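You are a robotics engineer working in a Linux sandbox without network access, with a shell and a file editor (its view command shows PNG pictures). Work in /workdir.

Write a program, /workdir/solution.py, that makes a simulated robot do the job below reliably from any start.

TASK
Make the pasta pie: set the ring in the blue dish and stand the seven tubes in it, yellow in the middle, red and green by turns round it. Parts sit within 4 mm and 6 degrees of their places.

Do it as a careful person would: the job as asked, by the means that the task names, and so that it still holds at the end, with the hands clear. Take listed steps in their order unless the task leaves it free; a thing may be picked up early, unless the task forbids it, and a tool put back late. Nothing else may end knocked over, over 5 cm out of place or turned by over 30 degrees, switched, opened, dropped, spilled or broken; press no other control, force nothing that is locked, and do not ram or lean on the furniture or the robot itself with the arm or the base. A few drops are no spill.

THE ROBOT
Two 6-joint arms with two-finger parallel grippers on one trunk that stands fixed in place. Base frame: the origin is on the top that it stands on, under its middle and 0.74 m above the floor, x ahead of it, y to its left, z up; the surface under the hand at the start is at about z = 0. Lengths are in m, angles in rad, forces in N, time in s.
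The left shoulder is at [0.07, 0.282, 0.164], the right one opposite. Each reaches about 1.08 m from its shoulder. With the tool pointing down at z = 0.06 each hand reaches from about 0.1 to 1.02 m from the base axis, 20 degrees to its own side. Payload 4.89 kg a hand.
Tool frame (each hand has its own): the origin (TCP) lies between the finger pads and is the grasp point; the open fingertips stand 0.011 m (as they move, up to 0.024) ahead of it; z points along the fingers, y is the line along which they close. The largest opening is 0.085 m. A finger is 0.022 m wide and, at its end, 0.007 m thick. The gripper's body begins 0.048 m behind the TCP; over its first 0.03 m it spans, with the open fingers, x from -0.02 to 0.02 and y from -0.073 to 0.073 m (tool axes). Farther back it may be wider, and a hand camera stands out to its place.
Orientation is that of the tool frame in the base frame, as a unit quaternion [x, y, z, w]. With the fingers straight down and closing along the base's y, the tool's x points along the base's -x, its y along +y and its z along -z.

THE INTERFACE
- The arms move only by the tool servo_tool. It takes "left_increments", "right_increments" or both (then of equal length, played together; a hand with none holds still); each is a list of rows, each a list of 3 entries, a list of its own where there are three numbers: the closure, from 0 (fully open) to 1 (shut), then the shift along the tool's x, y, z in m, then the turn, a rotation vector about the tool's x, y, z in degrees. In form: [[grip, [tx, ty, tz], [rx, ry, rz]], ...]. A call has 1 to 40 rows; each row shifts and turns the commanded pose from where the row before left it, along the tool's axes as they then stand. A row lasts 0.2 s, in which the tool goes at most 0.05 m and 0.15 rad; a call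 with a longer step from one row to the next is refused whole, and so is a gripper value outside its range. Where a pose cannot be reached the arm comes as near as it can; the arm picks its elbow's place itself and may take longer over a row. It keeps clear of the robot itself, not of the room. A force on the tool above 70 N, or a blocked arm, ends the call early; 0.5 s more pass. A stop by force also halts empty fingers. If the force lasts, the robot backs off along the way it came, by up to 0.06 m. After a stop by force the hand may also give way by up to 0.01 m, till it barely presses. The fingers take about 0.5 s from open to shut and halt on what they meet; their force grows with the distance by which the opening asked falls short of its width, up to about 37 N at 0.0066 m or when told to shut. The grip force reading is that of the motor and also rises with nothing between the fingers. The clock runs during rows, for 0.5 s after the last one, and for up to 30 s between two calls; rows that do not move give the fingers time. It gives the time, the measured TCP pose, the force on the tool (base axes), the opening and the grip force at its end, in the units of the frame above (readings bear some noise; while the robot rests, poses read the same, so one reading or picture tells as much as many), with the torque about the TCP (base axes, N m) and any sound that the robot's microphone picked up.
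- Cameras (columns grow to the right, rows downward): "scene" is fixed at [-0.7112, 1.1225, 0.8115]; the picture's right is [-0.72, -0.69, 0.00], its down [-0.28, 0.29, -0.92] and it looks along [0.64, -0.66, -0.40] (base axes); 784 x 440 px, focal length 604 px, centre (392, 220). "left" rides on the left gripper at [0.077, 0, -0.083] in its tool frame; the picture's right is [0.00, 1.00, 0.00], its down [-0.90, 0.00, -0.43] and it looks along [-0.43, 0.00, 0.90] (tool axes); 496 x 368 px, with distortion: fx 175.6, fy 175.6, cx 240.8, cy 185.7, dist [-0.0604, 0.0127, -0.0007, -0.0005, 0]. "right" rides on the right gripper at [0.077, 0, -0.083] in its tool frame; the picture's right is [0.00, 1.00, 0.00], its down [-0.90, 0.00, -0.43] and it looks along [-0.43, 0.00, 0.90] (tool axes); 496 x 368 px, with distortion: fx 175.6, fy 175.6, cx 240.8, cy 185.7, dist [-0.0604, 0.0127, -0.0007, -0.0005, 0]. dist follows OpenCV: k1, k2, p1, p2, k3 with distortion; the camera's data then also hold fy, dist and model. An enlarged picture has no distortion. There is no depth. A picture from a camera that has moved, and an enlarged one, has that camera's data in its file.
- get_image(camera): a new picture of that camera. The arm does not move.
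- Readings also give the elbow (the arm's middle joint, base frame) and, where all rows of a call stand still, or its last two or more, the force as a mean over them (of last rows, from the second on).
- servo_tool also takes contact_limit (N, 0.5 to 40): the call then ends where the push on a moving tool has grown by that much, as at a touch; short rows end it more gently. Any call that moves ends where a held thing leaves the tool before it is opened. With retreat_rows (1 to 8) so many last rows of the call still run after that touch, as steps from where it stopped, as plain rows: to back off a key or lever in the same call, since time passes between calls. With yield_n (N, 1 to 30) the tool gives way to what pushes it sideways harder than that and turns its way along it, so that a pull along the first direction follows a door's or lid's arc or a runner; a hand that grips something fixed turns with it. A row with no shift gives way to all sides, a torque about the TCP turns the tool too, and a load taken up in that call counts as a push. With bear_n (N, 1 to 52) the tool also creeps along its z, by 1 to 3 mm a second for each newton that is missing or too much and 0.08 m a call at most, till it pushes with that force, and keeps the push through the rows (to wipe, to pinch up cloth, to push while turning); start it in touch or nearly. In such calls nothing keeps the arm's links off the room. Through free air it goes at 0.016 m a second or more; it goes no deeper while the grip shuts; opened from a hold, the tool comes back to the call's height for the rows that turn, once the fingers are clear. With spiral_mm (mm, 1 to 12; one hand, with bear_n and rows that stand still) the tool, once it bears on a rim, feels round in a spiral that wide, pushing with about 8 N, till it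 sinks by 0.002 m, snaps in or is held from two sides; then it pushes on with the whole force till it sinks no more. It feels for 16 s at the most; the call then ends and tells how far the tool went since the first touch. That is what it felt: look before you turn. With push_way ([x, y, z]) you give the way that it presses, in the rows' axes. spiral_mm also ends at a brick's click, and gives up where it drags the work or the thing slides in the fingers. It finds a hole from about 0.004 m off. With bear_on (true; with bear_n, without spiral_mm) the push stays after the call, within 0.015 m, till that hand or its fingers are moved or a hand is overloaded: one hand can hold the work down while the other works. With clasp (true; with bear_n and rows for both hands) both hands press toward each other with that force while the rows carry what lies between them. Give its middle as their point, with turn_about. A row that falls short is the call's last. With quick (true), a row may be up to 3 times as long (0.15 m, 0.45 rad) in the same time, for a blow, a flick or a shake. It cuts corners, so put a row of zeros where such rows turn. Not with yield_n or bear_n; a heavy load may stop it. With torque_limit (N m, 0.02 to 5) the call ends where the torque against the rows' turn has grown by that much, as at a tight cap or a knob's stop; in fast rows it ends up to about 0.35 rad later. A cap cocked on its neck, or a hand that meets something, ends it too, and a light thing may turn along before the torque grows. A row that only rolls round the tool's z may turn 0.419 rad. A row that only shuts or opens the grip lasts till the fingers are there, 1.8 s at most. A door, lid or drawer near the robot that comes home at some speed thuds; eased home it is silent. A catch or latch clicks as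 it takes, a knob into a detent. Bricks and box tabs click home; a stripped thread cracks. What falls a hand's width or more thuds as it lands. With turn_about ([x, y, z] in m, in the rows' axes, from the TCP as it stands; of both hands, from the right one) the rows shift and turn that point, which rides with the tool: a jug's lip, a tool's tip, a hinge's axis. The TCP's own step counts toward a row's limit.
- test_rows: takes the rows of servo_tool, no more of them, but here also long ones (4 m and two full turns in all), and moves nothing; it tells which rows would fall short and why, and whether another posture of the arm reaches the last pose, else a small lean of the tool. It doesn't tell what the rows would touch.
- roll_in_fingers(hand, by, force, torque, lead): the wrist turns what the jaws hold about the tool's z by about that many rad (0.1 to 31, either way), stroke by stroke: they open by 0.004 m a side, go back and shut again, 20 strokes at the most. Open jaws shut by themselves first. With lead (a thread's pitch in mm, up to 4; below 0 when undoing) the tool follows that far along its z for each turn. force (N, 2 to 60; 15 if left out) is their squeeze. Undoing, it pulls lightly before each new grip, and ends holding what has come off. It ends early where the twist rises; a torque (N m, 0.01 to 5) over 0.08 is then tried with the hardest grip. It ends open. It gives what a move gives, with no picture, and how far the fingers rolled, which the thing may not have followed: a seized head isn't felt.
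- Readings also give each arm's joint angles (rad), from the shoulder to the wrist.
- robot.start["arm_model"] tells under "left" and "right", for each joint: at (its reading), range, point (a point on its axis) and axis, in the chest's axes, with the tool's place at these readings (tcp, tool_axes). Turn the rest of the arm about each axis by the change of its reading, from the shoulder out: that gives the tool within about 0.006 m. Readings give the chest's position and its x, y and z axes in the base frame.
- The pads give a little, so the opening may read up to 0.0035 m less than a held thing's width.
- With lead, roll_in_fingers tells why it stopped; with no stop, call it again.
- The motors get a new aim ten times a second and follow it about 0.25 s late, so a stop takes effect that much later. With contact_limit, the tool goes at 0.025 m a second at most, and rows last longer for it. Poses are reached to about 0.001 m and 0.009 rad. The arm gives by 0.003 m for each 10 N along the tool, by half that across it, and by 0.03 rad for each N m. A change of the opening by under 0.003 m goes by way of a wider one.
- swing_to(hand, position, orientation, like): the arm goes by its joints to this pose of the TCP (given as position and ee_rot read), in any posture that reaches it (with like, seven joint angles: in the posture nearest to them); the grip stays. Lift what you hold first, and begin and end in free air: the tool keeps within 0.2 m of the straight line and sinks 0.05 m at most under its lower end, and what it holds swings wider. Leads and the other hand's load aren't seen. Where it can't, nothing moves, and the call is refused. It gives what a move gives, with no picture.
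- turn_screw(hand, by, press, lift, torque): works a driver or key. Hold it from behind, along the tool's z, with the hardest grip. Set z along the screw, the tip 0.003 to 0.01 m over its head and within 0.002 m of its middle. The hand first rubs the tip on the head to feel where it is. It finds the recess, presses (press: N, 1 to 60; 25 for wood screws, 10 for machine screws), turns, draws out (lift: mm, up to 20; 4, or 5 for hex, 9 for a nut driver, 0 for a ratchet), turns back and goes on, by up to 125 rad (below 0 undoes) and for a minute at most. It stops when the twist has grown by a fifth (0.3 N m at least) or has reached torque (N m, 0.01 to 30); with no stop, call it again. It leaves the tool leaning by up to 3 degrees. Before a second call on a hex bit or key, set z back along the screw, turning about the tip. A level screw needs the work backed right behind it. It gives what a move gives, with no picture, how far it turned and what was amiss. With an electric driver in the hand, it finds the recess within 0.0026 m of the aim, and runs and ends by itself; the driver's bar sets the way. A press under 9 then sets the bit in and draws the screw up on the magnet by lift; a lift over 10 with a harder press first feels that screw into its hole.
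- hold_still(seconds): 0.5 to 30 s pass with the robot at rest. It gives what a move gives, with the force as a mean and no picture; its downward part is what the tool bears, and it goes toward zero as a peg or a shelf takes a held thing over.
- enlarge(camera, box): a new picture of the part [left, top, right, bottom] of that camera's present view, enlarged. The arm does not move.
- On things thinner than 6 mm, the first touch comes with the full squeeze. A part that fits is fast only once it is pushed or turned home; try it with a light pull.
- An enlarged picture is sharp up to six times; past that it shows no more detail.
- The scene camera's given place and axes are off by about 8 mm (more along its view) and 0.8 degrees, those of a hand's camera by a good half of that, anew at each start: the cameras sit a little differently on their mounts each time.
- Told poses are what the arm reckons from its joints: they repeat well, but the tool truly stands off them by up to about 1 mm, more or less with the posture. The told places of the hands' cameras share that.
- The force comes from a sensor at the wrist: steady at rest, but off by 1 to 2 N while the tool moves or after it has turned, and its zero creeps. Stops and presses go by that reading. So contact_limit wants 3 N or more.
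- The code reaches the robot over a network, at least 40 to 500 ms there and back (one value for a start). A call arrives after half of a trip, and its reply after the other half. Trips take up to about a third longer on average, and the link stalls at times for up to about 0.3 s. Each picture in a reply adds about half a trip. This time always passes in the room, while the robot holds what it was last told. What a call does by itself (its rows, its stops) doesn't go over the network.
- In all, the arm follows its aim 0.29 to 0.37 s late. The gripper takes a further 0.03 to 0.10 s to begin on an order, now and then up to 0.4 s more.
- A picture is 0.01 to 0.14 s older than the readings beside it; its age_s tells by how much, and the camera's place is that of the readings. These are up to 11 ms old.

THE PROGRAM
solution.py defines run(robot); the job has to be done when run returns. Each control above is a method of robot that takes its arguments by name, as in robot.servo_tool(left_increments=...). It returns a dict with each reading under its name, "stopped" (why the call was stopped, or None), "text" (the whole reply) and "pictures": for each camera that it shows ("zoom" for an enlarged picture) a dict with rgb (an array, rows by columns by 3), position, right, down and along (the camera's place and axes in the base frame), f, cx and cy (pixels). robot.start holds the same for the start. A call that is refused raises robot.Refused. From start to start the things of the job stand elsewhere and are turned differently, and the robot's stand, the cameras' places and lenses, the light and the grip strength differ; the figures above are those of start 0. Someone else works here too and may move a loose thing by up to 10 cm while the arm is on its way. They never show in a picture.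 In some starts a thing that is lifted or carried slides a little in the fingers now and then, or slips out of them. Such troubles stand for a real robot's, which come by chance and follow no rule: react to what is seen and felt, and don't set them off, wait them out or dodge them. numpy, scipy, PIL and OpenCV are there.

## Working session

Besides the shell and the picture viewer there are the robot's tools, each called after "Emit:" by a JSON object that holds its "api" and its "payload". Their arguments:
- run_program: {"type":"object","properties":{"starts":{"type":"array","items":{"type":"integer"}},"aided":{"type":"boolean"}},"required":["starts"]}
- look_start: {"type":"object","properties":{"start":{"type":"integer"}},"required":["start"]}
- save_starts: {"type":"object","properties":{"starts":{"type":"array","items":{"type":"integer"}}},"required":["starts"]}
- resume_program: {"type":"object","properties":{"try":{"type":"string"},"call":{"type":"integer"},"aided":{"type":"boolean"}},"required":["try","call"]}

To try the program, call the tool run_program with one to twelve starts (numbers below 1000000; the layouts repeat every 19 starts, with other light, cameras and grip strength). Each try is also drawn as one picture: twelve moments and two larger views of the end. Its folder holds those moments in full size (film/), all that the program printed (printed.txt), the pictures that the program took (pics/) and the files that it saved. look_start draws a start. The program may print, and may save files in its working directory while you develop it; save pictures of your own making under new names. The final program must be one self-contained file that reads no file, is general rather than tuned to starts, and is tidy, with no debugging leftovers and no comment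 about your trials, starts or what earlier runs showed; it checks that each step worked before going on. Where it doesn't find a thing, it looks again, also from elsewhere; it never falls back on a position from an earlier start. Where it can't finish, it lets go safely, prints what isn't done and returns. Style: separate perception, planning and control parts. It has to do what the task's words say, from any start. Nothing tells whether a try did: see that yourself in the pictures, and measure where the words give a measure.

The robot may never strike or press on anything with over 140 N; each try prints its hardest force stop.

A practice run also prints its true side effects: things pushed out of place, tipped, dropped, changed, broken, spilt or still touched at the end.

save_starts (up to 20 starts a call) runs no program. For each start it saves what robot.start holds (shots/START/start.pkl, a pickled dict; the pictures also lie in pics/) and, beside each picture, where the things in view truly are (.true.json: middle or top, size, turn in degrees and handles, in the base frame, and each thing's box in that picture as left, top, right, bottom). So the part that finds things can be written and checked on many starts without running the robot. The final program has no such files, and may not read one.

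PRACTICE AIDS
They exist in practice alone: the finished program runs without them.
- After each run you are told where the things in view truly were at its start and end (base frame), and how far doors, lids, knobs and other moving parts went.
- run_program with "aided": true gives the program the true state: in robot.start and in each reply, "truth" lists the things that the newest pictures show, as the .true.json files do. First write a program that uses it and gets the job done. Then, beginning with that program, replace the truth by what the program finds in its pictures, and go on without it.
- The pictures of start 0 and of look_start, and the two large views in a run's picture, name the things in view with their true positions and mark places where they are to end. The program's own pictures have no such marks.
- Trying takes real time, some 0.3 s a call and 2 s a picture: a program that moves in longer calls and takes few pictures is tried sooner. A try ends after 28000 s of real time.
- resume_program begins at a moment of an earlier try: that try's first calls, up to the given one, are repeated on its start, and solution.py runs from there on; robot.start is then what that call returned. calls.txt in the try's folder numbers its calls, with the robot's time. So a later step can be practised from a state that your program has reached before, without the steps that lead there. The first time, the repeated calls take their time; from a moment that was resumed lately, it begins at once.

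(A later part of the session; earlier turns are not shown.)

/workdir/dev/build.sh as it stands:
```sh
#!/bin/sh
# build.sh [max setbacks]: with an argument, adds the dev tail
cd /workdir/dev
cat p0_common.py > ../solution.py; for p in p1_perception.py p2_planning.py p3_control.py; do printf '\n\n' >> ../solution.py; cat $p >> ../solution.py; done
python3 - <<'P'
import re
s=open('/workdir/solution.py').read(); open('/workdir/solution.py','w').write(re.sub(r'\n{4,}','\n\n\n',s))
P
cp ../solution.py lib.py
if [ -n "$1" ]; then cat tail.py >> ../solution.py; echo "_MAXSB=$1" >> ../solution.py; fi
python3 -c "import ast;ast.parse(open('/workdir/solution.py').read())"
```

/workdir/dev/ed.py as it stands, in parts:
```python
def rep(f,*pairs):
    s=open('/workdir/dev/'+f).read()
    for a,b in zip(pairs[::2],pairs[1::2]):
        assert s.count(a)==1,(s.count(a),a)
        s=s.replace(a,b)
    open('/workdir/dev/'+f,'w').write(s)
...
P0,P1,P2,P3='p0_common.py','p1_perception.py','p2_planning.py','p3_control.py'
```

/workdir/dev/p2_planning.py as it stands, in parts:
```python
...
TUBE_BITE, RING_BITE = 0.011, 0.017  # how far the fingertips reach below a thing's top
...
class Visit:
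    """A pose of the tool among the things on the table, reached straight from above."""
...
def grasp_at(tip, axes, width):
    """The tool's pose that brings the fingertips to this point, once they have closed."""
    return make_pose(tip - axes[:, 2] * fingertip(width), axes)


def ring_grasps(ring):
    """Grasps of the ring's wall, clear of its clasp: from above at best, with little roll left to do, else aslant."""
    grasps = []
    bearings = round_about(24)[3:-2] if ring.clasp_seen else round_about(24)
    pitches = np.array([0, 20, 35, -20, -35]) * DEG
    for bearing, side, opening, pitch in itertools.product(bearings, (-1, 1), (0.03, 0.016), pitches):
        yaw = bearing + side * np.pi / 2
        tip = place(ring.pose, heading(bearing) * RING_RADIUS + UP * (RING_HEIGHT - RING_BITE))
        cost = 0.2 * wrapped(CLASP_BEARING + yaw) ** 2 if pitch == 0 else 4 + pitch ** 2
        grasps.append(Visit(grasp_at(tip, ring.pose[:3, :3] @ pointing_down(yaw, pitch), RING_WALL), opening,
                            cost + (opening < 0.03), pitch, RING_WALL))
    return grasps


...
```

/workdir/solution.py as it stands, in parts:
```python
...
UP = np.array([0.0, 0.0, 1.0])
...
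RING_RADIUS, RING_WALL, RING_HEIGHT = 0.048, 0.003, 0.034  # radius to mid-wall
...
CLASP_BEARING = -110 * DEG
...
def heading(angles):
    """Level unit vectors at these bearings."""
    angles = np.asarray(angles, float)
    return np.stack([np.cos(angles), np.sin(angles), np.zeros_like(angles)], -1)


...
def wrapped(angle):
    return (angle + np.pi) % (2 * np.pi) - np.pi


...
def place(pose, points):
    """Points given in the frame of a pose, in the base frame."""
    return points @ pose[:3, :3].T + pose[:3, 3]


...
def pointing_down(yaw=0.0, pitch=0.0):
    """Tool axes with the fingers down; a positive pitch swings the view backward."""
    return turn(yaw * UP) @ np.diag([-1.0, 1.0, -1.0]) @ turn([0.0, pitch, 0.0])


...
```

```bash
cd /workdir/dev && cat p3_control.py
```

```text
# =============================================================================
# Control
# =============================================================================

MOST_ROUNDS, MOST_SETBACKS, MOST_SETBACKS_IN_A_ROW, MOST_TOUCH_UPS = 150, 30, 8, 3

# Where the left hand stands to look over the table, as (x, y, z, pitch); the right one mirrors it.
# The first two cover the table, and the others are visited while something is still missing.
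LOOKOUTS = ((0.40, 0.20, 0.36, -6), (0.44, 0.30, 0.36, 18), (0.30, 0.12, 0.25, 35), (0.46, 0.34, 0.36, -18))
LOOKOUT_BOXES = ([0, 0, 300, 222], [196, 0, 496, 222])

# Views of the dish that calibrate the left hand's camera, as (y from the dish, z, yaw).
CALIBRATION = ((0.0, 0.26, 0), (0.07, 0.14, 0), (-0.07, 0.14, 0), (0.0, 0.12, -110), (0.0, 0.12, 100), (0.0, 0.12, 0))

# Pairs of views into the dish, as (y from the dish, yaw).
PIE_VIEWS = (((0.03, 0), (-0.03, 0)), ((0.0, 90), (0.0, -90)))


class Setback(Exception):
    """A step did not work out. The next round looks again and goes on from what it finds."""


class Hand:
    """One arm with its gripper and camera."""

    def __init__(self, robot, side):
        self.robot, self.side, self.sign = robot, side, 1 if side == "left" else -1
        self.reading = robot.start
        self.arm = Arm(robot.start["arm_model"][side], np.array(robot.start["chest position"]))
        self.aim, self.opening = self.pose, FULL_OPENING  # as last commanded
        self.misses = []  # poses of the grasps that came to nothing
        self.lens = robot.start["pictures"][side]
        self.camera = np.linalg.inv(self.pose) @ make_pose(
            self.lens["position"], np.c_[self.lens["right"], self.lens["down"], self.lens["along"]])
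        self.mount, self.sauce_hue = np.zeros(6), None  # of its camera, once calibrated

    @property
    def pose(self):
        return make_pose(self.reading[self.side + "_position"],
                         Rotation.from_quat(self.reading[self.side + "_ee_rot"]).as_matrix())

    @property
    def width(self):
        return self.reading[self.side + "_width"]

    def rows(self, poses):
        grip = float(np.clip(1 - self.opening / FULL_OPENING, 0, 1))
        return {self.side + "_increments": [[grip, within(a, b[:3, 3]).tolist(), (turn_between(a, b) / DEG).tolist()]
                                            for a, b in zip([self.aim, *poses], poses)]}

    def can_follow(self, route, end):
        stride = len(route) // 38 + 1
        try:
            return "every row is in reach" in self.robot.test_rows(**self.rows(route[::-stride][::-1] + [end]))
        except self.robot.Refused:
            return False

    def follow(self, poses, step=0.045, **options):
        """Move through these poses and come to rest. Returns why it was stopped, or None."""
        poses = [pose for a, b in zip([self.aim, *poses], poses) for pose in steps(a, b, step, 0.13)]
        poses += poses[-1:] * (3 if len(poses) > 4 and not options else 1)
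        for first in range(0, len(poses), 40):
            part = poses[first:first + 40]
            self.reading = self.robot.servo_tool(**self.rows(part), **options)
            self.aim = part[-1]
            if self.reading["stopped"]:
                break
        short, askew = np.linalg.norm([self.pose[:3, 3] - self.aim[:3, 3], turn_between(self.aim, self.pose)], axis=1)
        # The arm sticks and slips about its aim, so a small miss only counts in part.
        self.aim = between(self.aim, self.pose, 0.25 if short < 0.002 and askew < DEG else 1.0)
        return self.reading["stopped"] or ("the arm fell short" if short > 0.006 else None)

    def move(self, poses, **options):
        stopped = self.follow(poses, **options)
        if stopped:
            raise Setback(stopped)

    def feel_to(self, pose, step, force=4):
        """Go toward a pose until something is touched. Returns how far the tool stays above it."""
        self.follow([pose], step, contact_limit=force)
        return self.pose[2, 3] - pose[2, 3]

    def set_opening(self, opening):
        if opening != self.opening:
            self.opening = opening
            self.follow([self.aim])

    def look(self, box):
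        picture = self.robot.enlarge(camera=self.side, box=box)["pictures"]["zoom"]
        gripper = [place(self.pose, lattice(*part)) for part in hand_boxes(self.width)[:7]]
        return View(picture, self.mount).without(gripper)

    def look_at(self, point, radius):
        """An enlarged view of what lies within a radius of a point."""
        *across, depth = within(self.pose @ self.camera, point)
        slope = np.array(across) / depth
        spread, (k1, k2) = slope @ slope, self.lens["dist"][:2]
        middle = [self.lens["cx"], self.lens["cy"]] + self.lens["f"] * slope * (1 + k1 * spread + k2 * spread ** 2)
        size = np.array(self.lens["rgb"].shape[1::-1])
        half = np.minimum(self.lens["f"] * radius / depth * np.sqrt(1 + spread) * size / size[1], size / 2)
        middle = np.clip(middle, half, size - half)
        return self.look(np.r_[middle - half, middle + half].astype(int).tolist())


class Cook:
    """Makes the pie, one hand at a time."""

    def __init__(self, robot):
        self.hands = [Hand(robot, "left"), Hand(robot, "right")]
        self.hand = self.hands[0]  # the one at work
        self.setbacks = (Setback, robot.Refused, ValueError)  # the last: a fit that has nothing to go by
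        self.scene = Scene()
        self.dish_known = self.table_known = False
        self.pie_seen_by = None  # the hand that has seen the pie as it is now
        self.held = self.grasp = None  # what the hand holds, in the tool frame, and how it was taken
        self.spots_used = []  # where things have been set down
        self.setbacks_in_a_row = self.touch_ups = 0

    # --- Getting about ---

    def other(self, hand):
        return self.hands[hand is self.hands[0]]

    def planner(self, hand, but=None, room_at=None):
        """A planner for this hand; with `room_at`, for when the other one has made room at that spot."""
        other = self.other(hand)
        pose = other.pose if room_at is None else rest_pose(self.scene, other.arm, room_at)
        return Planner(self.scene, hand.arm, other.arm, pose, but)

    def load(self, hand):
        return self.held.surface() if self.held and hand is self.hand else NO_LOAD

    def go(self, hand, goal):
        if np.allclose(hand.pose, goal, atol=0.01):
            return
        for route in self.planner(hand).routes(hand.aim, goal, max(hand.width, hand.opening), self.load(hand)):
            if hand.can_follow(route, goal):
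                hand.move(route)
                return
        raise Setback("there is no clear way for the arm")

    def over_dish(self, aside=0.0, height=HOVER_HEIGHT + 0.01, yaw=0.0):
        return make_pose(self.scene.dish + [0.0, aside, height], pointing_down(yaw))

    def use(self, hand, spot=None):
        """Make this the hand at work, with the other one out of its way."""
        other = self.other(hand)
        rest = rest_pose(self.scene, other.arm, self.scene.dish if spot is None else spot)
        if hand.sign * hand.pose[1, 3] < -0.15 and not np.allclose(other.pose, rest, atol=0.01):
            self.go(hand, self.over_dish())
        self.go(other, rest)
        self.hand = hand

    def approach(self, visits):
        """Go above the first of these visits that the arm can make, and return it."""
        for visit in itertools.islice(visits, 160):
            if self.hand.can_follow(visit.route, visit.pose):
                self.hand.move(visit.route)
                return visit
        raise Setback("the hand has no room there")

    def rise(self):
        """Go straight up from among the things, and on into freer air if it is tight there."""
        hand = self.hand
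        if hand.aim[2, 3] < HOVER_HEIGHT - 0.005:
            hand.follow(steps(hand.aim, shifted(hand.aim, UP * 0.016), 0.008, 1) + [hover_over(hand.aim)])
        for way in self.planner(hand).ways_out(hand.aim, self.load(hand)):
            if hand.can_follow(way, way[-1]):
                hand.follow(way)
                break

    # --- Looking ---

    def survey(self):
        """Look over the table, from further places while something is missing or setbacks keep coming."""
        views, calibrated = [], all(hand.mount.any() for hand in self.hands)
        dish, dish_leeway = self.scene.dish, 0.02 if self.dish_known else 0.0
        least = np.clip(self.setbacks_in_a_row, 2, len(LOOKOUTS))
        for count, (x, y, z, pitch) in enumerate(LOOKOUTS, 1):
            for hand in (self.hand, self.other(self.hand)):
                with suppress(Setback):
                    if count > 2 and self.scene.dish is not None:
                        self.use(hand)
                    hand.opening = FULL_OPENING
                    self.go(hand, make_pose([x, y * hand.sign, z], pointing_down(0.0, pitch * DEG)))
                views += [hand.look(box) for box in LOOKOUT_BOXES]
            if count >= least and read_table(views, self.scene, dish_leeway, dish_only=not calibrated):
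                break
        if self.scene.dish is None:
            raise Setback("the dish was not found")
        if self.scene.dish is not dish:
            self.pie_seen_by = None
        self.dish_known, self.table_known = True, calibrated

    def calibrate(self, hand):
        """Find how the hand's camera sits on its mount, from views of the dish."""
        self.use(hand)
        views = []
        for aside, height, yaw in CALIBRATION:
            self.go(hand, self.over_dish(aside * hand.sign, height, yaw * hand.sign * DEG))
            views.append(hand.look_at(self.scene.dish + UP * DISH_HEIGHT, 0.08))
        dish, mount, share = fit_dish(views, self.scene.dish, calibrate=True)
        if share < 0.4:
            self.dish_known = False
            raise Setback("the views of the dish do not agree")
        self.scene.dish, hand.mount = dish, mount
        hand.sauce_hue = find_sauce_hue(views, self.scene)

    def check_dish(self, views, leeway):
        """Where these close views show the dish, provided that it has not been moved."""
        dish, _, share = fit_dish(views, self.scene.dish)
        if share < 0.15 or level_gap(dish, self.scene.dish) > leeway:
            self.dish_known = False
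            raise Setback("the dish is not where it was")
        return dish

    def inspect_pie(self, hand):
        """Look into the dish from two places, and from two more if a tube is astray or may be hidden."""
        self.use(hand)
        hand.opening, views = FULL_OPENING, []
        for places in PIE_VIEWS:
            for aside, yaw in places:
                self.go(hand, self.over_dish(aside, yaw=yaw * DEG))
                views.append(hand.look_at(self.scene.dish + UP * 0.035, 0.07))
            move_dish(self.scene, self.check_dish(views, 0.015))
            read_pie(views, self.scene, hand.sauce_hue)
            if not strays(self.scene) and (all_tubes_found(self.scene) or not self.scene.in_dish):
                break
        self.pie_seen_by = hand

    def look_closely(self, thing):
        """From above a thing, place it and its neighbours anew, and return it."""
        if thing in self.scene.in_dish:
            return thing
        hand, views = self.hand, [self.hand.look_at(thing.centre, 0.09)]
        self.table_known &= read_near(views, self.scene, thing.centre)
        if isinstance(thing, Ring):
            with suppress(Setback):
                self.go(hand, shifted(hand.aim, (thing.centre - hand.aim[:3, 3]) * [1, 1, 0]))
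                views.append(hand.look_at(thing.centre, 0.09))
            thing = self.scene.ring = fit_ring(views, self.scene, thing.centre, 0.012)
        else:
            alike = [tube for tube in self.scene.loose
                     if tube.colour == thing.colour and level_gap(tube.centre, thing.centre) < 0.03]
            thing = min(alike, key=lambda tube: level_gap(tube.centre, thing.centre), default=None)
        if thing is None:
            raise Setback("the thing is not where it was")
        return thing

    def look_at_held(self):
        """See how the held thing sits in the fingers now, and that the dish is still below."""
        self.check_hold()
        hand, thing = self.hand, self.held.moved(self.hand.pose)
        if isinstance(thing, Ring):
            thing, _ = fit_rim([hand.look_at(thing.top, 0.068)], thing, 0.008, (1, 0, 1, 0, 1, 0), hand.pose)
        else:
            thing = fit_held_tube(hand.look_at(thing.top, 0.028), thing, hand.pose)
        if thing is None:
            raise Setback("the thing does not sit in the fingers as it should")
        self.held = thing.moved(np.linalg.inv(hand.pose))
        self.check_dish([hand.look_at(self.scene.dish + UP * DISH_HEIGHT, 0.075)], 0.003)

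    # --- Handling ---

    def choose(self, things):
        """The thing among these that is easiest to take, and the hand for it; None if none can be taken."""
        choices = []
        for thing, hand in itertools.product(things, self.hands):
            if grasp := next(self.planner(hand, thing, thing.centre).pick_ups(hand.aim, thing, hand.misses), None):
                choices.append((grasp.cost + 0.4 * (hand is not self.hand), thing, hand))
        return min(choices, key=lambda choice: choice[0])[1:] if choices else None

    def take(self, thing, hand):
        hand.misses.append(make_pose(thing.centre))
        self.use(hand, thing.centre)
        hand.opening = FULL_OPENING
        hand.misses[-1] = self.approach(self.planner(hand, thing).pick_ups(hand.aim, thing, hand.misses[:-1])).pose
        thing = self.look_closely(thing)
        grasp = self.approach(self.planner(hand, thing).pick_ups(hand.aim, thing, hand.misses[:-1]))
        if level_gap(thing.centre, self.scene.dish) < 2 * DISH_RADIUS:
            self.pie_seen_by = None
        hand.set_opening(grasp.opening)
        for height, step, force in ((0.025, 0.005, 6), (0.0, 0.003, 5)):
            if hand.feel_to(shifted(grasp.pose, UP * height), step, force) > 0.004:
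                raise Setback("the fingers met something on the way down")
        hand.set_opening(max(grasp.width - 0.008, 0.0))
        self.held, self.grasp = thing.moved(np.linalg.inv(grasp.pose)), grasp
        self.check_hold()
        hand.misses.pop()
        self.setbacks_in_a_row = 0
        forget(self.scene, thing)
        self.rise()
        self.check_hold()

    def holds(self):
        return self.held is not None and -0.0025 < self.hand.width - self.grasp.width < 0.003

    def check_hold(self):
        if not self.holds():
            raise Setback("the fingers do not hold what they should")

    def release(self, play):
        """Open the fingers by this much and rise."""
        self.hand.set_opening(min(self.hand.width + play, FULL_OPENING))
        self.held = None
        self.rise()

    def set_down(self):
        """Set the held thing down on a free spot of the table, upright if the grasp allows."""
        hand = self.hand
        visit = self.approach(self.planner(hand).set_downs(hand.aim, self.held, self.grasp.rest_pitch, self.spots_used))
        self.spots_used.append(visit.pose[:3, 3])
        self.check_hold()
        short = hand.feel_to(shifted(visit.pose, UP * 0.015), 0.005, 6)
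        self.check_hold()
        if short > 0.003:
            raise Setback("the spot is not free")
        hand.feel_to(shifted(visit.pose, UP * -0.006), 0.0015)
        self.check_hold()
        remember(self.scene, self.held.moved(hand.pose))
        self.release(0.016)

    def set_ring(self, ring, hand):
        """Take the ring and set it in the dish as the leaflet shows it, or on the table if it was taken aslant."""
        def seat():
            return (make_pose(self.scene.dish + UP * DISH_FLOOR, turn(UP * CLASP_BEARING))
                    @ np.linalg.inv(self.held.pose))

        self.take(ring, hand)
        if self.grasp.rest_pitch != 0:
            self.set_down()
            return
        self.pie_seen_by = None
        self.go(hand, hover_over(seat()))
        self.look_at_held()
        for aside in (np.zeros(3), *heading(round_about(6)[[0, 3, 1, 4, 2, 5]]) * 0.0015):
            hand.move([shifted(seat(), aside + UP * (0.012 if aside.any() else 0.022))])
            short = hand.feel_to(shifted(seat(), aside - UP * 0.003), 0.0015)
            self.check_hold()
            if short < 0.007:
                remember(self.scene, self.held.moved(hand.pose))
                self.release(0.01)
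                return
            hand.move([shifted(hand.aim, UP * 0.003)])
        raise Setback("the ring caught on the dish")

    def put_aside(self, things):
        """Set the first of these things that can be taken on a free spot. Returns whether there was one."""
        for thing in things:
            if choice := self.choose([thing]):
                self.take(*choice)
                self.set_down()
                return True
        return False

    def stand_in_pie(self, tube, hand, slot):
        """Take a tube and stand it in the slot of this number, or on the table if it could only be taken aslant."""
        self.take(tube, hand)
        if abs(self.held.axis[2]) < 0.99 or not tube.upright:
            self.set_down()
            return
        self.pie_seen_by = None
        way = way_into(self.scene, slots(self.scene)[slot][1])
        wishes = insertions(self.held, way[-1], round_about(36))
        pose = self.approach(self.planner(hand).visits(hand.aim, wishes, self.held.surface())).pose
        for _ in range(3):
            self.look_at_held()
            if self.insert(way, np.arctan2(-pose[1, 0], -pose[0, 0])):
                self.release(RELEASE_OPENING - hand.width)
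                return
            self.rise()
        raise Setback("the tube caught on its way in")

    def insert(self, way, yaw):
        """Lower the held tube along its way by feel. Returns whether it went in."""
        hand = self.hand
        visit = next(self.planner(hand).visits(hand.aim, insertions(self.held, way[-1], [yaw])), None)
        if visit is None:
            raise Setback("the hand has no room there")
        past_tubes, past_ring = (holding_upright(self.held, centre, yaw) for centre in way[:2])
        hand.move([shifted(past_tubes, UP * (TUBE_LENGTH + height)) for height in (0.009, 0.005)])
        for pose, height in ((past_tubes, RING_HEIGHT + 0.007), (past_ring, RING_HEIGHT + 0.003),
                             (past_ring, RING_HEIGHT - 0.006)):
            if hand.feel_to(shifted(pose, UP * height), 0.0015) > 0.003:
                return False
        hand.feel_to(visit.pose, 0.002, 5)
        self.check_hold()
        return place(hand.pose, self.held.centre)[2] - way[-1][2] < TUBE_BITE + 0.006

    def let_go(self):
        """After a setback: put down what the hand still holds, and leave it open and raised."""
        self.table_known = False
        if self.held is not None:
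            self.pie_seen_by = None
        for put_down in (self.set_down, self.put_back):
            if self.holds():
                with suppress(*self.setbacks):
                    self.rise()
                    put_down()
        if self.holds():
            self.hand.feel_to(shifted(self.hand.aim, UP * -self.held.moved(self.hand.aim).surface()[:, 2].min()), 0.003)
        self.release(0.013 if self.held else 0.0)

    def put_back(self):
        self.go(self.hand, hover_over(self.grasp.pose))
        self.hand.feel_to(self.grasp.pose, 0.003)
        self.release(0.013)

    # --- The job ---

    def next_step(self):
        """Do the next thing that the pie lacks. Returns whether the pie was found complete."""
        scene = self.scene
        if not self.dish_known:
            self.survey()
        for hand in self.hands[::-1]:
            if not hand.mount.any():
                self.calibrate(hand)
        if self.pie_seen_by is None:
            self.inspect_pie(self.hand)
        wrong = strays(scene)
        untidy = strays(scene, 0.75 * TOLERANCE) if self.touch_ups < MOST_TOUCH_UPS else []
        if not (undone(scene) or untidy):
            return True
        if not self.table_known:
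            self.survey()
        elif wrong:
            if not self.put_aside(wrong + in_the_way(scene, wrong[0])):
                raise Setback("a tube that is wrong in the dish cannot be taken out")
        elif untidy:
            self.touch_ups += 1
            self.put_aside(untidy)
        elif not ring_is_set(scene):
            self.add_ring()
        else:
            self.add_tube()
        return False

    def add_ring(self):
        if self.scene.ring is None or not (choice := self.choose([self.scene.ring])):
            raise Setback("the ring is not to be had")
        if self.pie_seen_by is choice[1]:
            self.set_ring(*choice)
        else:
            self.inspect_pie(choice[1])

    def add_tube(self):
        for slot in empty_slots(self.scene):
            if choice := self.choose([tube for tube in self.scene.loose if tube.colour == RECIPE[slot][0]]):
                break
        else:
            self.pie_seen_by = None
            raise Setback("the missing tubes are not to be had")
        tube, hand = choice
        if self.pie_seen_by is hand or not tube.upright:
            self.stand_in_pie(tube, hand, slot)
        else:
            self.inspect_pie(hand)

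    def make_pie(self):
        for hand in self.hands:
            hand.follow([shifted(hand.aim, UP * max(SAFE_HEIGHT - hand.aim[2, 3], 0.0))])
        done, setbacks = False, 0
        for _ in range(MOST_ROUNDS):
            try:
                done = self.next_step()
            except self.setbacks as setback:
                print("Looking again:", setback)
                self.let_go()
                setbacks, self.setbacks_in_a_row = setbacks + 1, self.setbacks_in_a_row + 1
            if done or setbacks >= MOST_SETBACKS or self.setbacks_in_a_row >= MOST_SETBACKS_IN_A_ROW:
                break
        for hand in (self.hand, self.other(self.hand)):
            with suppress(*self.setbacks):
                self.go(hand, make_pose([0.44, 0.3 * hand.sign, SAFE_HEIGHT], pointing_down()))
        print("The pasta pie is made." if done else "Not done: " + "; ".join(undone(self.scene) or ["the last check"]))


def run(robot):
    Cook(robot).make_pie()
```

```bash
cd /workdir/dev && cat ed.py && python3 - <<'P'
from ed import *
rep(P2,'''        yaw = bearing + side * np.pi / 2
        tip = place(ring.pose, heading(bearing) * RING_RADIUS + UP * (RING_HEIGHT - RING_BITE))
        cost = 0.2 * wrapped(CLASP_BEARING + yaw) ** 2 if pitch == 0 else 4 + pitch ** 2
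        grasps.append(Visit(grasp_at(tip, ring.pose[:3, :3] @ pointing_down(yaw, pitch), RING_WALL), opening,
                            cost + (opening < 0.03), pitch, RING_WALL))
''','''        yaw = bearing + side * np.pi / 2
        axes = ring.pose[:3, :3] @ pointing_down(yaw, pitch)
        pinched = place(ring.pose, heading(bearing) * RING_RADIUS + UP * (RING_HEIGHT - RING_BITE / 3))
        pose = grasp_at(pinched + axes[:, 2] * RING_BITE * 2 / 3, axes, RING_WALL)
        cost = 0.2 * wrapped(CLASP_BEARING + yaw) ** 2 if pitch == 0 else 4 + pitch ** 2
        grasps.append(Visit(pose, opening, cost + (opening < 0.03), pitch, RING_WALL))
''')
P
./build.sh; awk 'length>120' ../solution.py; wc ../solution.py; tail -5 ../solution.py; cat pocket_tail.py; sed -n 135,205p p2_planning.py
```

```text
def rep(f,*pairs):
    s=open('/workdir/dev/'+f).read()
    for a,b in zip(pairs[::2],pairs[1::2]):
        assert s.count(a)==1,(s.count(a),a)
        s=s.replace(a,b)
    open('/workdir/dev/'+f,'w').write(s)
def sub(f,a,b,new):
    s=open('/workdir/dev/'+f).read()
    i=s.index(a); j=s.index(b,i+1) if b else len(s)
    open('/workdir/dev/'+f,'w').write(s[:i]+new+s[j:])
P0,P1,P2,P3='p0_common.py','p1_perception.py','p2_planning.py','p3_control.py'
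 1880 10863 91189 ../solution.py
        print("The pasta pie is made." if done else "Not done: " + "; ".join(undone(self.scene) or ["the last check"]))


def run(robot):
    Cook(robot).make_pie()

# carry the ring close to the left base, and a tube into the pocket beside the leaflet, before doing the job
_PH={'ring':True,'tube':True}
_go=grasps_of
def grasps_of(t):
    G=_go(t)
    if isinstance(t,Ring) and _PH['ring']: return [g for g in G if abs(g.rest_pitch)>.5]
    if isinstance(t,Tube) and _PH['tube'] and t.upright and t.centre[1]<-.15: return [g for g in G if .3<abs(g.rest_pitch)<.4]
    return G
_sd=Planner.set_downs
def _sd2(self,start,held,pitch,used):
    k='ring' if isinstance(held,Ring) else 'tube'
    if not _PH[k] or (k=='tube' and not .3<abs(pitch)<.4): return _sd(self,start,held,pitch,used)
    _PH[k]=False; load=held.surface(); W=[]
    for d in np.arange(0,.08,.005):
        spot=np.array([.21+d,.42,0]) if k=='ring' else place(self.scene.leaflet,np.array([.085,-.265-d,0]))
        for yaw in round_about(24):
            axes=pointing_down(yaw,pitch); t=load@axes.T
            W.append(Visit(make_pose(spot-np.r_[t.mean(0)[:2],t[:,2].min()],axes),.064,d*200))
    return self.visits(start,W,load)
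Planner.set_downs=_sd2
_trace(Planner,'ways_out')
    boxes, tip = hand_boxes(opening), fingertip(opening)
    points = np.vstack([filled(box, 0.018) for box in boxes]
                       + [filled((x, y, (end, end)), 0.003) for x, y, (_, end) in boxes if end > tip - 0.01])
    points = np.unique(points, axis=0)
    return points, np.interp(points[:, 2], [-0.05, -0.01], [0.005, 0.0])


def beads(links, count=7):
    """Spheres along links: their middles (pose by sphere) and their radii."""
    shares = np.linspace(0, 1, count)[:, None]
    middles = np.concatenate([a[:, None] + shares * (b - a)[:, None] for a, b, _ in links], axis=1)
    return middles, np.repeat([radius for _, _, radius in links], count)


def rest_pose(scene, arm, spot):
    """Where an idle arm waits so as to leave room above the dish and above this spot."""
    side = np.sign(arm.foot[1])
    corner = scene.table + [0.3, 0.57 if side > 0 else -0.33, 0.0]
    places = [corner + UP * SAFE_HEIGHT, [0.5, 0.3 * side, SAFE_HEIGHT], [0.5, 0.2 * side, SAFE_HEIGHT]]
    if side > 0:
        places.append(corner + UP * (HOVER_HEIGHT + 0.03))  # here the elbow leans farthest out
    poses = np.array([make_pose(position, pointing_down()) for position in places])
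    middles, radii = beads(arm.links(poses)[0])
    room = np.minimum([np.hypot(level_gap(middles, point), np.maximum(middles[..., 2] - 0.42, 0)) - radii
                       for point in (spot, scene.dish)], 0.13)
    return poses[np.argmax(room.min((0, 2)) + 0.1 * room.mean((0, 2)))]


def hover_over(pose):
    return shifted(pose, UP * max(HOVER_HEIGHT - pose[2, 3], 0.05))


@dataclass
class Visit:
    """A pose of the tool among the things on the table, reached straight from above."""
    pose: np.ndarray
    opening: float
    cost: float = 0.0
    rest_pitch: float = 0.0  # of a grasp: the tool's pitch when the thing is set down
    width: float = 2 * TUBE_RADIUS  # of a grasp: what the fingers are to find
    route: list = None  # to the pose above it


class Planner:
    """Finds clear ways for one arm, while the other one keeps its pose."""

    def __init__(self, scene, arm, other_arm, other_pose, but=None):
        self.scene, self.arm = scene, arm
        self.low, self.tall = low_solids(scene, but), tall_solids(scene, [arm, other_arm])
        self.other_arm = [rod(place(other_pose, UP * -0.12), place(other_pose, UP * 0.02), 0.095)]
        for (a,), (b,), radius in other_arm.links(other_pose[None])[0]:
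            beyond = unit(b - a) * radius * 0.8
            self.other_arm.append(rod(a - beyond, b + beyond, radius))

    def clearance(self, poses, opening, load=NO_LOAD):
        """For each pose, the least gap that the arm, the hand and its load keep (-inf: out of reach)."""
        poses = np.asarray(poses)
        gaps = np.full(len(poses), -np.inf)
        possible = np.isfinite(self.arm.links(poses)[1])
        poses = poses[possible]
        links, _ = self.arm.links(poses)
        cloud, margins = hand_cloud(opening)
        hand = np.vstack([cloud, load]) @ poses[:, :3, :3].transpose(0, 2, 1) + poses[:, None, :3, 3]
        (inner, inner_radii), (outer, outer_radii) = beads(links[:2]), beads(links[2:])
        points, margins = np.hstack([hand, outer]), np.r_[margins, np.zeros(len(load)), outer_radii + 0.012]
        distances = np.min([solid.distance(points) for solid in self.other_arm], axis=0)
        distances[:, :len(cloud)] -= 0.01  # the robot itself keeps its hands this much farther off
        distances = np.min([distances, points[..., 2]] + [solid.distance(points) for solid in self.tall], axis=0)
        low = points[..., 2] - margins < 0.11
        distances[low] = np.min([distances[low]] + [solid.distance(points[low]) for solid in self.low], axis=0)
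        wrist, wrist_radii = beads(links[4:] + [(links[-1][1], poses[:, :3, 3], 0.04)], 4)
```

```bash
cd /workdir/dev && sed -n 1,380p p1_perception.py
```

```text
# =============================================================================
# Perception
# =============================================================================

def ramp(values, low, high):
    return np.clip((values - low) / (high - low), 0.0, 1.0)


def mean_seen(values, axis=-1, least=1):
    """Mean that leaves out what was not seen, and falls off where under `least` values were."""
    return np.nansum(values, axis) / np.maximum(np.sum(~np.isnan(values), axis), least)


def colour_layers(rgb):
    """Per-pixel features: memberships of the colours, and channels for finding edges."""
    image = cv2.GaussianBlur(rgb.astype(np.float32), (0, 0), 0.8)
    red, green, blue = np.moveaxis(image, -1, 0)
    hue, saturation, value = np.moveaxis(cv2.cvtColor(image / 255, cv2.COLOR_RGB2HSV), -1, 0)
    hue = (hue + 60) % 360 - 60
    lit = ramp(value, 0.05, 0.1)

    def band(low, high):
        return ramp(hue, low - 2, low + 2) * ramp(hue, high + 2, high - 2) * lit

    return {"red": band(-4, 21) * ramp(saturation - 0.013 * np.maximum(hue, 5), 0.3, 0.39),
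            "yellow": band(32, 59) * ramp(saturation + 0.011 * np.minimum(hue, 48), 0.85, 0.92),
            "green": band(61, 140) * ramp(saturation, 0.18, 0.26),
            "blue": band(200, 250) * ramp(saturation, 0.25, 0.4),
            "pale": ramp(saturation, 0.28, 0.18) * ramp(value, 0.25, 0.4),
            "hue": hue, "saturation": saturation.copy(),
            "log red": np.log(red + 8), "log blue": np.log(blue + 8),
            "whiteness": blue - (red + green) / 4, "blue over red": blue - red}


class View:
    """A picture free of distortion. What it does not show reads as NaN."""

    def __init__(self, picture, mount):
        self.told_position = np.asarray(picture["position"], float)
        self.told_axes = np.array([picture["right"], picture["down"], picture["along"]], float)
        self.focal = picture["f"]
        self.middle = np.array([picture["cx"], picture["cy"]]) - 0.5
        self.layers = colour_layers(picture["rgb"])
        self.set_mount(mount)

    def set_mount(self, mount):
        """Apply how the camera sits off its told place: a shift and a turn in its own axes."""
        self.position = self.told_position + mount[:3] @ self.told_axes
        self.axes = turn(mount[3:]).T @ self.told_axes

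    def project(self, points):
        local = (points - self.position) @ self.axes.T
        return local[..., :2] / np.maximum(local[..., 2:], 1e-3) * self.focal + self.middle

    def on_plane(self, pixels, origin, normal=UP):
        """Where the rays of these pixels meet a plane."""
        rays = ((pixels - self.middle) / self.focal) @ self.axes[:2] + self.axes[2]
        return self.position + rays * ((origin - self.position) @ normal / (rays @ normal))[..., None]

    def pixel_size(self, point):
        return (point - self.position) @ self.axes[2] / self.focal

    def sample(self, layer, points):
        pixels = self.project(points)
        return map_coordinates(self.layers[layer], [pixels[..., 1], pixels[..., 0]], order=1, cval=np.nan)

    def covered_by(self, solids):
        """The pixels within the convex hulls of these sets of points."""
        covered = np.zeros(self.layers["red"].shape, np.uint8)
        for points in solids:
            if np.max((points - self.position) @ self.axes[2]) > 0.02:
                cv2.fillConvexPoly(covered, cv2.convexHull(np.round(self.project(points)).astype(np.int32)), 1)
        return covered

    def with_layers(self, layers):
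        view = copy.copy(self)
        view.layers = {**self.layers, **layers}
        return view

    def without(self, solids, layers=None):
        """A copy in which what these sets of points cover counts as not seen."""
        hidden = self.covered_by(solids)
        return self.with_layers({name: np.where(hidden, np.float32(np.nan), self.layers[name])
                                 for name in layers or self.layers})

    def blobs(self, layer, height, least_area):
        """(area, middle) of each patch of a colour, taken to lie at this height."""
        _, _, stats, middles = cv2.connectedComponentsWithStats((self.layers[layer] > 0.5).astype(np.uint8))
        points = self.on_plane(middles[1:], UP * height)
        sizes = self.pixel_size(points)
        areas = stats[1:, cv2.CC_STAT_AREA] * sizes ** 2
        return [(area, point) for area, point, size in zip(areas, points, sizes) if area > least_area and size > 0]


def best_of(score, trials):
    values = np.concatenate([score(part) for part in np.array_split(trials, len(trials) // 2000 + 1)])
    return trials[np.argmax(values)], float(values.max())


def climb(score, start, spread, rounds=6):
    """Maximise a score over rows of parameters, by ever narrower clouds of trials."""
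    clouds = np.random.default_rng(0).uniform(-1, 1, (rounds, 30 * np.count_nonzero(spread), len(start)))
    clouds[:, 0] = 0
    best, value = np.asarray(start, float), 0.0
    for k, cloud in enumerate(clouds):
        best, value = best_of(score, best + cloud * spread * 0.08 ** (k / (rounds - 1)))
    return best, value


def laid_out(trials, points):
    """Points of a thing on the table, for each row of (x, y, yaw)."""
    points = np.asarray(points)
    ahead, aside = heading(trials[:, 2])[:, None], heading(trials[:, 2] + np.pi / 2)[:, None]
    return (trials * [1, 1, 0])[:, None] + points[:, :1] * ahead + points[:, 1:2] * aside + points[:, 2:] * UP


# --- Circles: the rims of the dish and of the ring, and the tubes' fillings ---

def circle_edge(view, layer, centre, axis, radius, reach, least_step, first=False):
    """Pixels near a circle where a layer falls most steeply on the way out; with `first`, to a new low."""
    size = view.pixel_size(centre)
    if size <= 0:
        return np.zeros((0, 2))
    spokes = heading(round_about(120)) @ tipped(axis).T
    reach = max(reach, 2.5 * size)
    radii = radius + np.arange(-reach, reach, size / 2)
    profile = view.sample(layer, centre + spokes[:, None] * radii[:, None])
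    if first:
        profile = np.minimum.accumulate(profile, axis=1)
    fall = np.nan_to_num(-2 * gaussian_filter1d(profile, 1.5, axis=1, order=1, mode="nearest"))
    peak = np.clip(fall.argmax(1), 1, len(radii) - 2)
    before, at, after = (fall[np.arange(len(peak)), peak + k] for k in (-1, 0, 1))
    finer = np.clip(0.5 * (before - after) / np.minimum(before - 2 * at + after, -1e-9), -1, 1)
    good = (at > least_step) & (at >= np.maximum(before, after)) & ~np.isnan(profile).any(1)
    return view.project(centre + spokes * (radii[peak] + finer * size / 2)[:, None])[good]


def off_circle(view, pixels, centre, radius, normal=UP):
    return np.linalg.norm(view.on_plane(pixels, centre, normal) - centre, axis=-1) - radius


def robust_fit(misfit, start, scale):
    return least_squares(lambda x: misfit(x) / scale, start, loss="cauchy", x_scale=1e-3, max_nfev=40).x


def fit_dish(views, guess, calibrate=False):
    """Fit the rim of the dish. Returns its foot, the camera's mount and the share of the rim that fits.

    With `calibrate`, the views come from one camera in several poses and its mount is fitted too.
    """
    def off_rim(x):
        for view in views if calibrate else ():
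            view.set_mount(x[2:])
        return [off_circle(view, pixels, np.r_[x[:2], DISH_HEIGHT], DISH_RADIUS) for view, pixels in zip(views, edges)]

    start = np.r_[guess[:2], np.zeros(6 if calibrate else 0)]
    x = start
    for reach in (0.02, 0.008, 0.003, 0.0015) if calibrate else (0.011, 0.005, 0.003, 0.0015):
        edges = [circle_edge(view, "blue over red", np.r_[x[:2], DISH_HEIGHT], UP, DISH_RADIUS, reach, 2.5)
                 for view in views]
        x = robust_fit(lambda v: np.concatenate(off_rim(v) + [0.01 * (v - start)]), x, reach / 6)
    shares = [np.sum(np.abs(off) < 0.0005) / 120 for off in off_rim(x)]
    return np.r_[x[:2], 0.0], x[2:], min(shares)


def fit_filling(views, guess, shifts=np.eye(3), turns=np.zeros((0, 3))):
    """Shift and turn a guess of a tube, along and about these axes, until its filling fits the views.

    Returns the tube and the share of the filling's edge that fits.
    """
    def unpack(x):
        return guess.top + x[:len(shifts)] @ shifts, turn(x[len(shifts):] @ turns) @ guess.axis

    def off_edge(x):
        """The filling lies below the pasta's lip, which hides its near side."""
        top, axis = unpack(x)
        return np.concatenate([np.maximum(*(off_circle(view, pixels, top - axis * depth, FILLING_RADIUS, axis)
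                                            for depth in (LIP_DEPTH, FILLING_DEPTH)))
                               for view, pixels in zip(views, edges)])

    x = np.zeros(len(shifts) + len(turns))
    for reach in (0.005, 0.003, 0.002, 0.0015):
        edges = [circle_edge(view, "whiteness", *unpack(x), FILLING_RADIUS - reach / 3, reach, 1, first=True)
                 for view in views]
        hold = np.repeat([1e4 * reach ** 2, reach], [len(shifts), len(turns)])
        x = robust_fit(lambda v: np.r_[off_edge(v), hold * v], x, reach / 3)
    top, axis = unpack(x)
    share = np.sum(np.abs(off_edge(x)) < 0.0006) / (120 * len(views))
    return Tube(guess.colour, top - axis * TUBE_LENGTH / 2, axis), share


def fit_held_tube(view, guess, tool):
    """A tube between the fingers, where it may have slid or, more rarely, swung; None if it is not seen."""
    slid, share = fit_filling([view], guess)
    swung, swung_share = fit_filling([view], slid, turns=tool[None, :3, 1])
    if swung_share > share + 0.03:
        slid, share = swung, swung_share
    return slid if share > 0.6 else None


def rim_colour(views, top):
    """The colour of the pasta round a filling, or None."""
    rim = top + heading(round_about(36)) * (TUBE_RADIUS + FILLING_RADIUS) / 2
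    hue, saturation = (np.nanmedian([view.sample(layer, rim) for view in views]) for layer in ("hue", "saturation"))
    if saturation < 0.2 or not -10 < hue < 150:
        return None
    return "red" if hue < 33 else "yellow" if hue < 66 else "green"


def white_discs(view, near, reach, height):
    """Places at this height round which the view turns from white to coloured at a filling's radius."""
    offsets, spokes = np.arange(-reach, reach, 0.0015), heading(round_about(16))
    spots = lattice(near[0] + offsets, near[1] + offsets, [height])
    inner, outer = (view.sample("whiteness", spots[:, None] + spokes * radius) for radius in (0.0105, 0.014))
    scores = np.nan_to_num(ramp((inner - outer) / (np.abs(inner) + 10), 0.1, 0.5)).mean(1)
    while scores.max() > 0.7:
        spot = spots[np.argmax(scores)]
        scores[level_gap(spots, spot) < 0.015] = 0
        yield spot


def find_standing(views, scene, near, reach):
    """The standing tubes that close views show near a point, placed exactly by their fillings."""
    tubes = []
    for view in views:
        for spot in white_discs(view, near, reach + 0.005, TUBE_LENGTH + 0.006):
            if any(level_gap(spot, tube.centre) < 0.018 for tube in tubes):
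                continue
            tube, share = fit_filling([view], Tube("", spot - UP * TUBE_LENGTH / 2))
            tube.colour = rim_colour([view], tube.top) if share > 0.7 else None
            if tube.colour is None or level_gap(tube.top, near) > reach:
                continue
            floors = np.array([DISH_FLOOR] if in_the_dish(scene, tube.top) else [0.0, 2 * BOARD_HALF[2]])
            drop = min(tube.top[2] - TUBE_LENGTH - floors, key=abs)
            if abs(drop) < 0.004:
                tube.centre += view.on_plane(view.project(tube.top), tube.top - UP * drop) - tube.top
                tubes.append(fit_filling(views, tube, np.eye(3)[:2])[0])
            elif not in_the_dish(scene, tube.top):
                tubes.append(tube)
    return tubes


def ring_edge(view, top, axis, reach):
    """Pixels near a circle where a thin grey band, the ring's rim, runs along it."""
    spokes = heading(round_about(120)) @ tipped(axis).T
    radii = RIM_RADIUS + np.arange(-reach, reach, 0.00015)

    def shade(offset):
        points = top + spokes[:, None] * (radii + offset * RING_WALL)[:, None]
        red, blue = view.sample("log red", points), view.sample("log blue", points)
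        return np.array([(blue + red) / 2, 3 * (blue - red)])

    inside, inner, outer, outside = map(shade, (-0.7, -0.3, 0.3, 0.7))
    sides = np.sqrt([np.hypot(*(inner - inside)), np.hypot(*(outer - outside))])
    coloured = np.abs(inner[1] - outer[1]) + np.maximum(np.abs(inner[1] + outer[1]) - 1.5, 0)
    band = np.nan_to_num((sides.min(0) + sides.mean(0)) / 2 - 0.4 * coloured)
    return view.project(top + spokes * radii[band.argmax(1)][:, None])[band.max(1) > 0.4]


def fit_rim(views, guess, reach, freedoms, frame=None):
    """Move a guess of the ring until its rim fits these close views. Returns it (or None) and the share that fits.

    `freedoms` tells which of the three shifts and three turns of a frame (that of its top, if none) are allowed.
    """
    def unpack(x):
        motion = np.asarray(freedoms) * x
        return Ring(frame @ make_pose(motion[:3], turn(motion[3:] / RING_RADIUS)) @ np.linalg.inv(frame) @ guess.pose)

    def off_rim(x):
        ring = unpack(x)
        return np.concatenate([off_circle(view, pixels, ring.top, RIM_RADIUS, ring.axis)
                               for view, pixels in zip(views, edges)])

    frame = make_pose(guess.top) if frame is None else frame
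    x = np.zeros(6)
    for span, hold in ((reach, 0.5), (reach / 2, 0.25), (0.003, 0.08), (0.002, 0.02), (0.0015, 0.02)):
        edges = [ring_edge(view, unpack(x).top, unpack(x).axis, span) for view in views]
        x = robust_fit(lambda v: np.r_[off_rim(v), np.repeat(hold * v[2:], 16)], x, span / 4)
    fitting = np.sum(np.abs(off_rim(x)) < 0.0007)
    return unpack(x) if fitting >= max(0.6 * len(off_rim(x)), 35 * len(views)) else None, fitting / (120 * len(views))


def blue_share(views, ring):
    """How much of this ring's wall, where it is seen from the side, shows the blue of the dish."""
    spokes = heading(round_about(60)) @ ring.pose[:3, :3].T
    wall, blue = ring.top - ring.axis * 0.009 + spokes * RING_RADIUS, []
    for view in views:
        breadth = np.abs((unit(view.position - wall) * spokes).sum(1))
        blue.append(view.sample("blue", wall[breadth > 0.5 * breadth.max()]))
    return mean_seen(np.hstack(blue))


def fit_ring(views, scene, near, reach):
    """The ring whose centre is near this point, flat or aslant; None if it is not there."""
    fits = []
    for lean in (np.zeros(3), *heading(round_about(5)) * 0.3):
        fits.append(fit_rim(views, ring_at(near, unit(UP + lean)), reach, (1, 1, 1, 1, 1, 0)))
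        if fits[-1][1] > 0.7:
            break
    ring, share = max(fits, key=lambda fit: fit[1])
    if ring is None or blue_share(views, ring) > 0.4 * share:
        return None
    floor = DISH_FLOOR if in_the_dish(scene, ring.centre) else 0.0
    if abs(ring.pose[2, 3] - floor) < 0.003 and ring.axis[2] > np.cos(3.5 * DEG):
        ring = fit_rim(views, Ring(make_pose(np.r_[ring.top[:2], floor])), 0.003, (1, 1, 0, 0, 0, 0))[0] or ring
    return with_clasp(views, ring)


def with_clasp(views, ring):
    """The ring, turned to where the bright top of its clasp stands out from the rim."""
    def outline(inset):
        x, y = CLASP_HALF[:2] - inset
        edge = np.vstack([lattice([-0.002, 0.001, 0.004], [-y, y], [0]), lattice([x], [-0.007, 0, 0.007], [0])])
        return place(ring.pose, laid_out(lattice([0], [0], bearings), edge + [CLASP_REACH, 0.0, RING_HEIGHT]))

    def brightness(inset):
        return np.hstack([view.sample("log red", outline(inset)) + view.sample("log blue", outline(inset))
                          for view in views])

    bearings = round_about(720)
    rises = [brightness(inset) - brightness(-inset) for inset in (0.0007, 0.002)]
    merits = sum(mean_seen(np.sign(rise) * np.sqrt(np.abs(rise)), least=6) for rise in rises)
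    return Ring(ring.pose @ make_pose(np.zeros(3), turn(UP * bearings[np.argmax(merits)])))


# --- Things on the table ------------------------------------------------------

def find_table(views, dish):
    """The middle of the table: level with the dish, and midway between the edges where the warm wood ends."""
    def warmth(offset):
        points = lattice(middles + offset, np.arange(0.2, 0.5, 0.02), [0.0])[:, [1, 0, 2]].reshape(len(middles), -1, 3)
        return np.array([view.sample("log red", points) - view.sample("log blue", points) for view in views])

    middles = np.arange(-0.2, 0.2, 0.005)
    edges = sum(mean_seen(warmth(side * (TABLE_HALF[1] - step)) - warmth(side * (TABLE_HALF[1] + step)), axis=(0, 2))
                for side in (-1, 1) for step in (0.005, 0.02))
    return np.array([dish[0], middles[np.argmax(edges)], 0.0])


def bright_outline(views, inside, outside):
    """A score for how much brighter than its surround a flat thing is, all along its edge."""
    def score(trials):
        inner, outer = laid_out(trials, inside), laid_out(trials, outside)
        steps_up = [np.clip(2 * (view.sample("log blue", inner) - view.sample("log blue", outer)), -1, 1)
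                    for view in views]
        return mean_seen(np.array(steps_up), axis=0).mean(-1)
    return score


def leaflet_point(across, along):
    """A point of the sheet, from the middle of its foot; x runs to the back."""
    across, along = np.broadcast_arrays(across, along)
    return np.stack([along * np.sin(LEAFLET_LEAN), across, along * np.cos(LEAFLET_LEAN)], -1)


def find_leaflet(views):
    def outline(inset):
        half, along = LEAFLET_WIDTH / 2, np.linspace(0.02, 0.14, 4)
        return np.vstack([leaflet_point(np.linspace(0.01 - half, half - 0.01, 16), inset),
                          leaflet_point(half - inset, along), leaflet_point(inset - half, along)])

    trials = lattice(np.arange(0.25, 0.72, 0.015), np.arange(-0.3, 0.31, 0.025), np.arange(-28, 29, 4) * DEG)
    rough, _ = best_of(bright_outline(views, outline(0.012), outline(-0.025)), trials)
    (x, y, yaw), value = climb(bright_outline(views, outline(0.005), outline(-0.008)), rough, [0.02, 0.03, 4 * DEG], 8)
    return make_pose([x, y, 0.0], turn(yaw * UP)) if value > 0.45 else None


def clear_of_leaflet(points, leaflet, margin):
    if leaflet is None:
        return np.ones(np.shape(points)[:-1], bool)
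    local = within(leaflet, points * [1, 1, 0])
    return (local[..., 0] < -margin) | (np.abs(local[..., 1]) > LEAFLET_WIDTH / 2 + margin)


def without_leaflet(views, leaflet):
    if leaflet is None:
        return views
    sheet = leaflet_point(np.array([-0.5, 0.5, 0.5, -0.5]) * LEAFLET_WIDTH, np.array([0.01, 0.01, 0.3, 0.3]))
    return [view.without([place(leaflet, sheet)]) for view in views]
```

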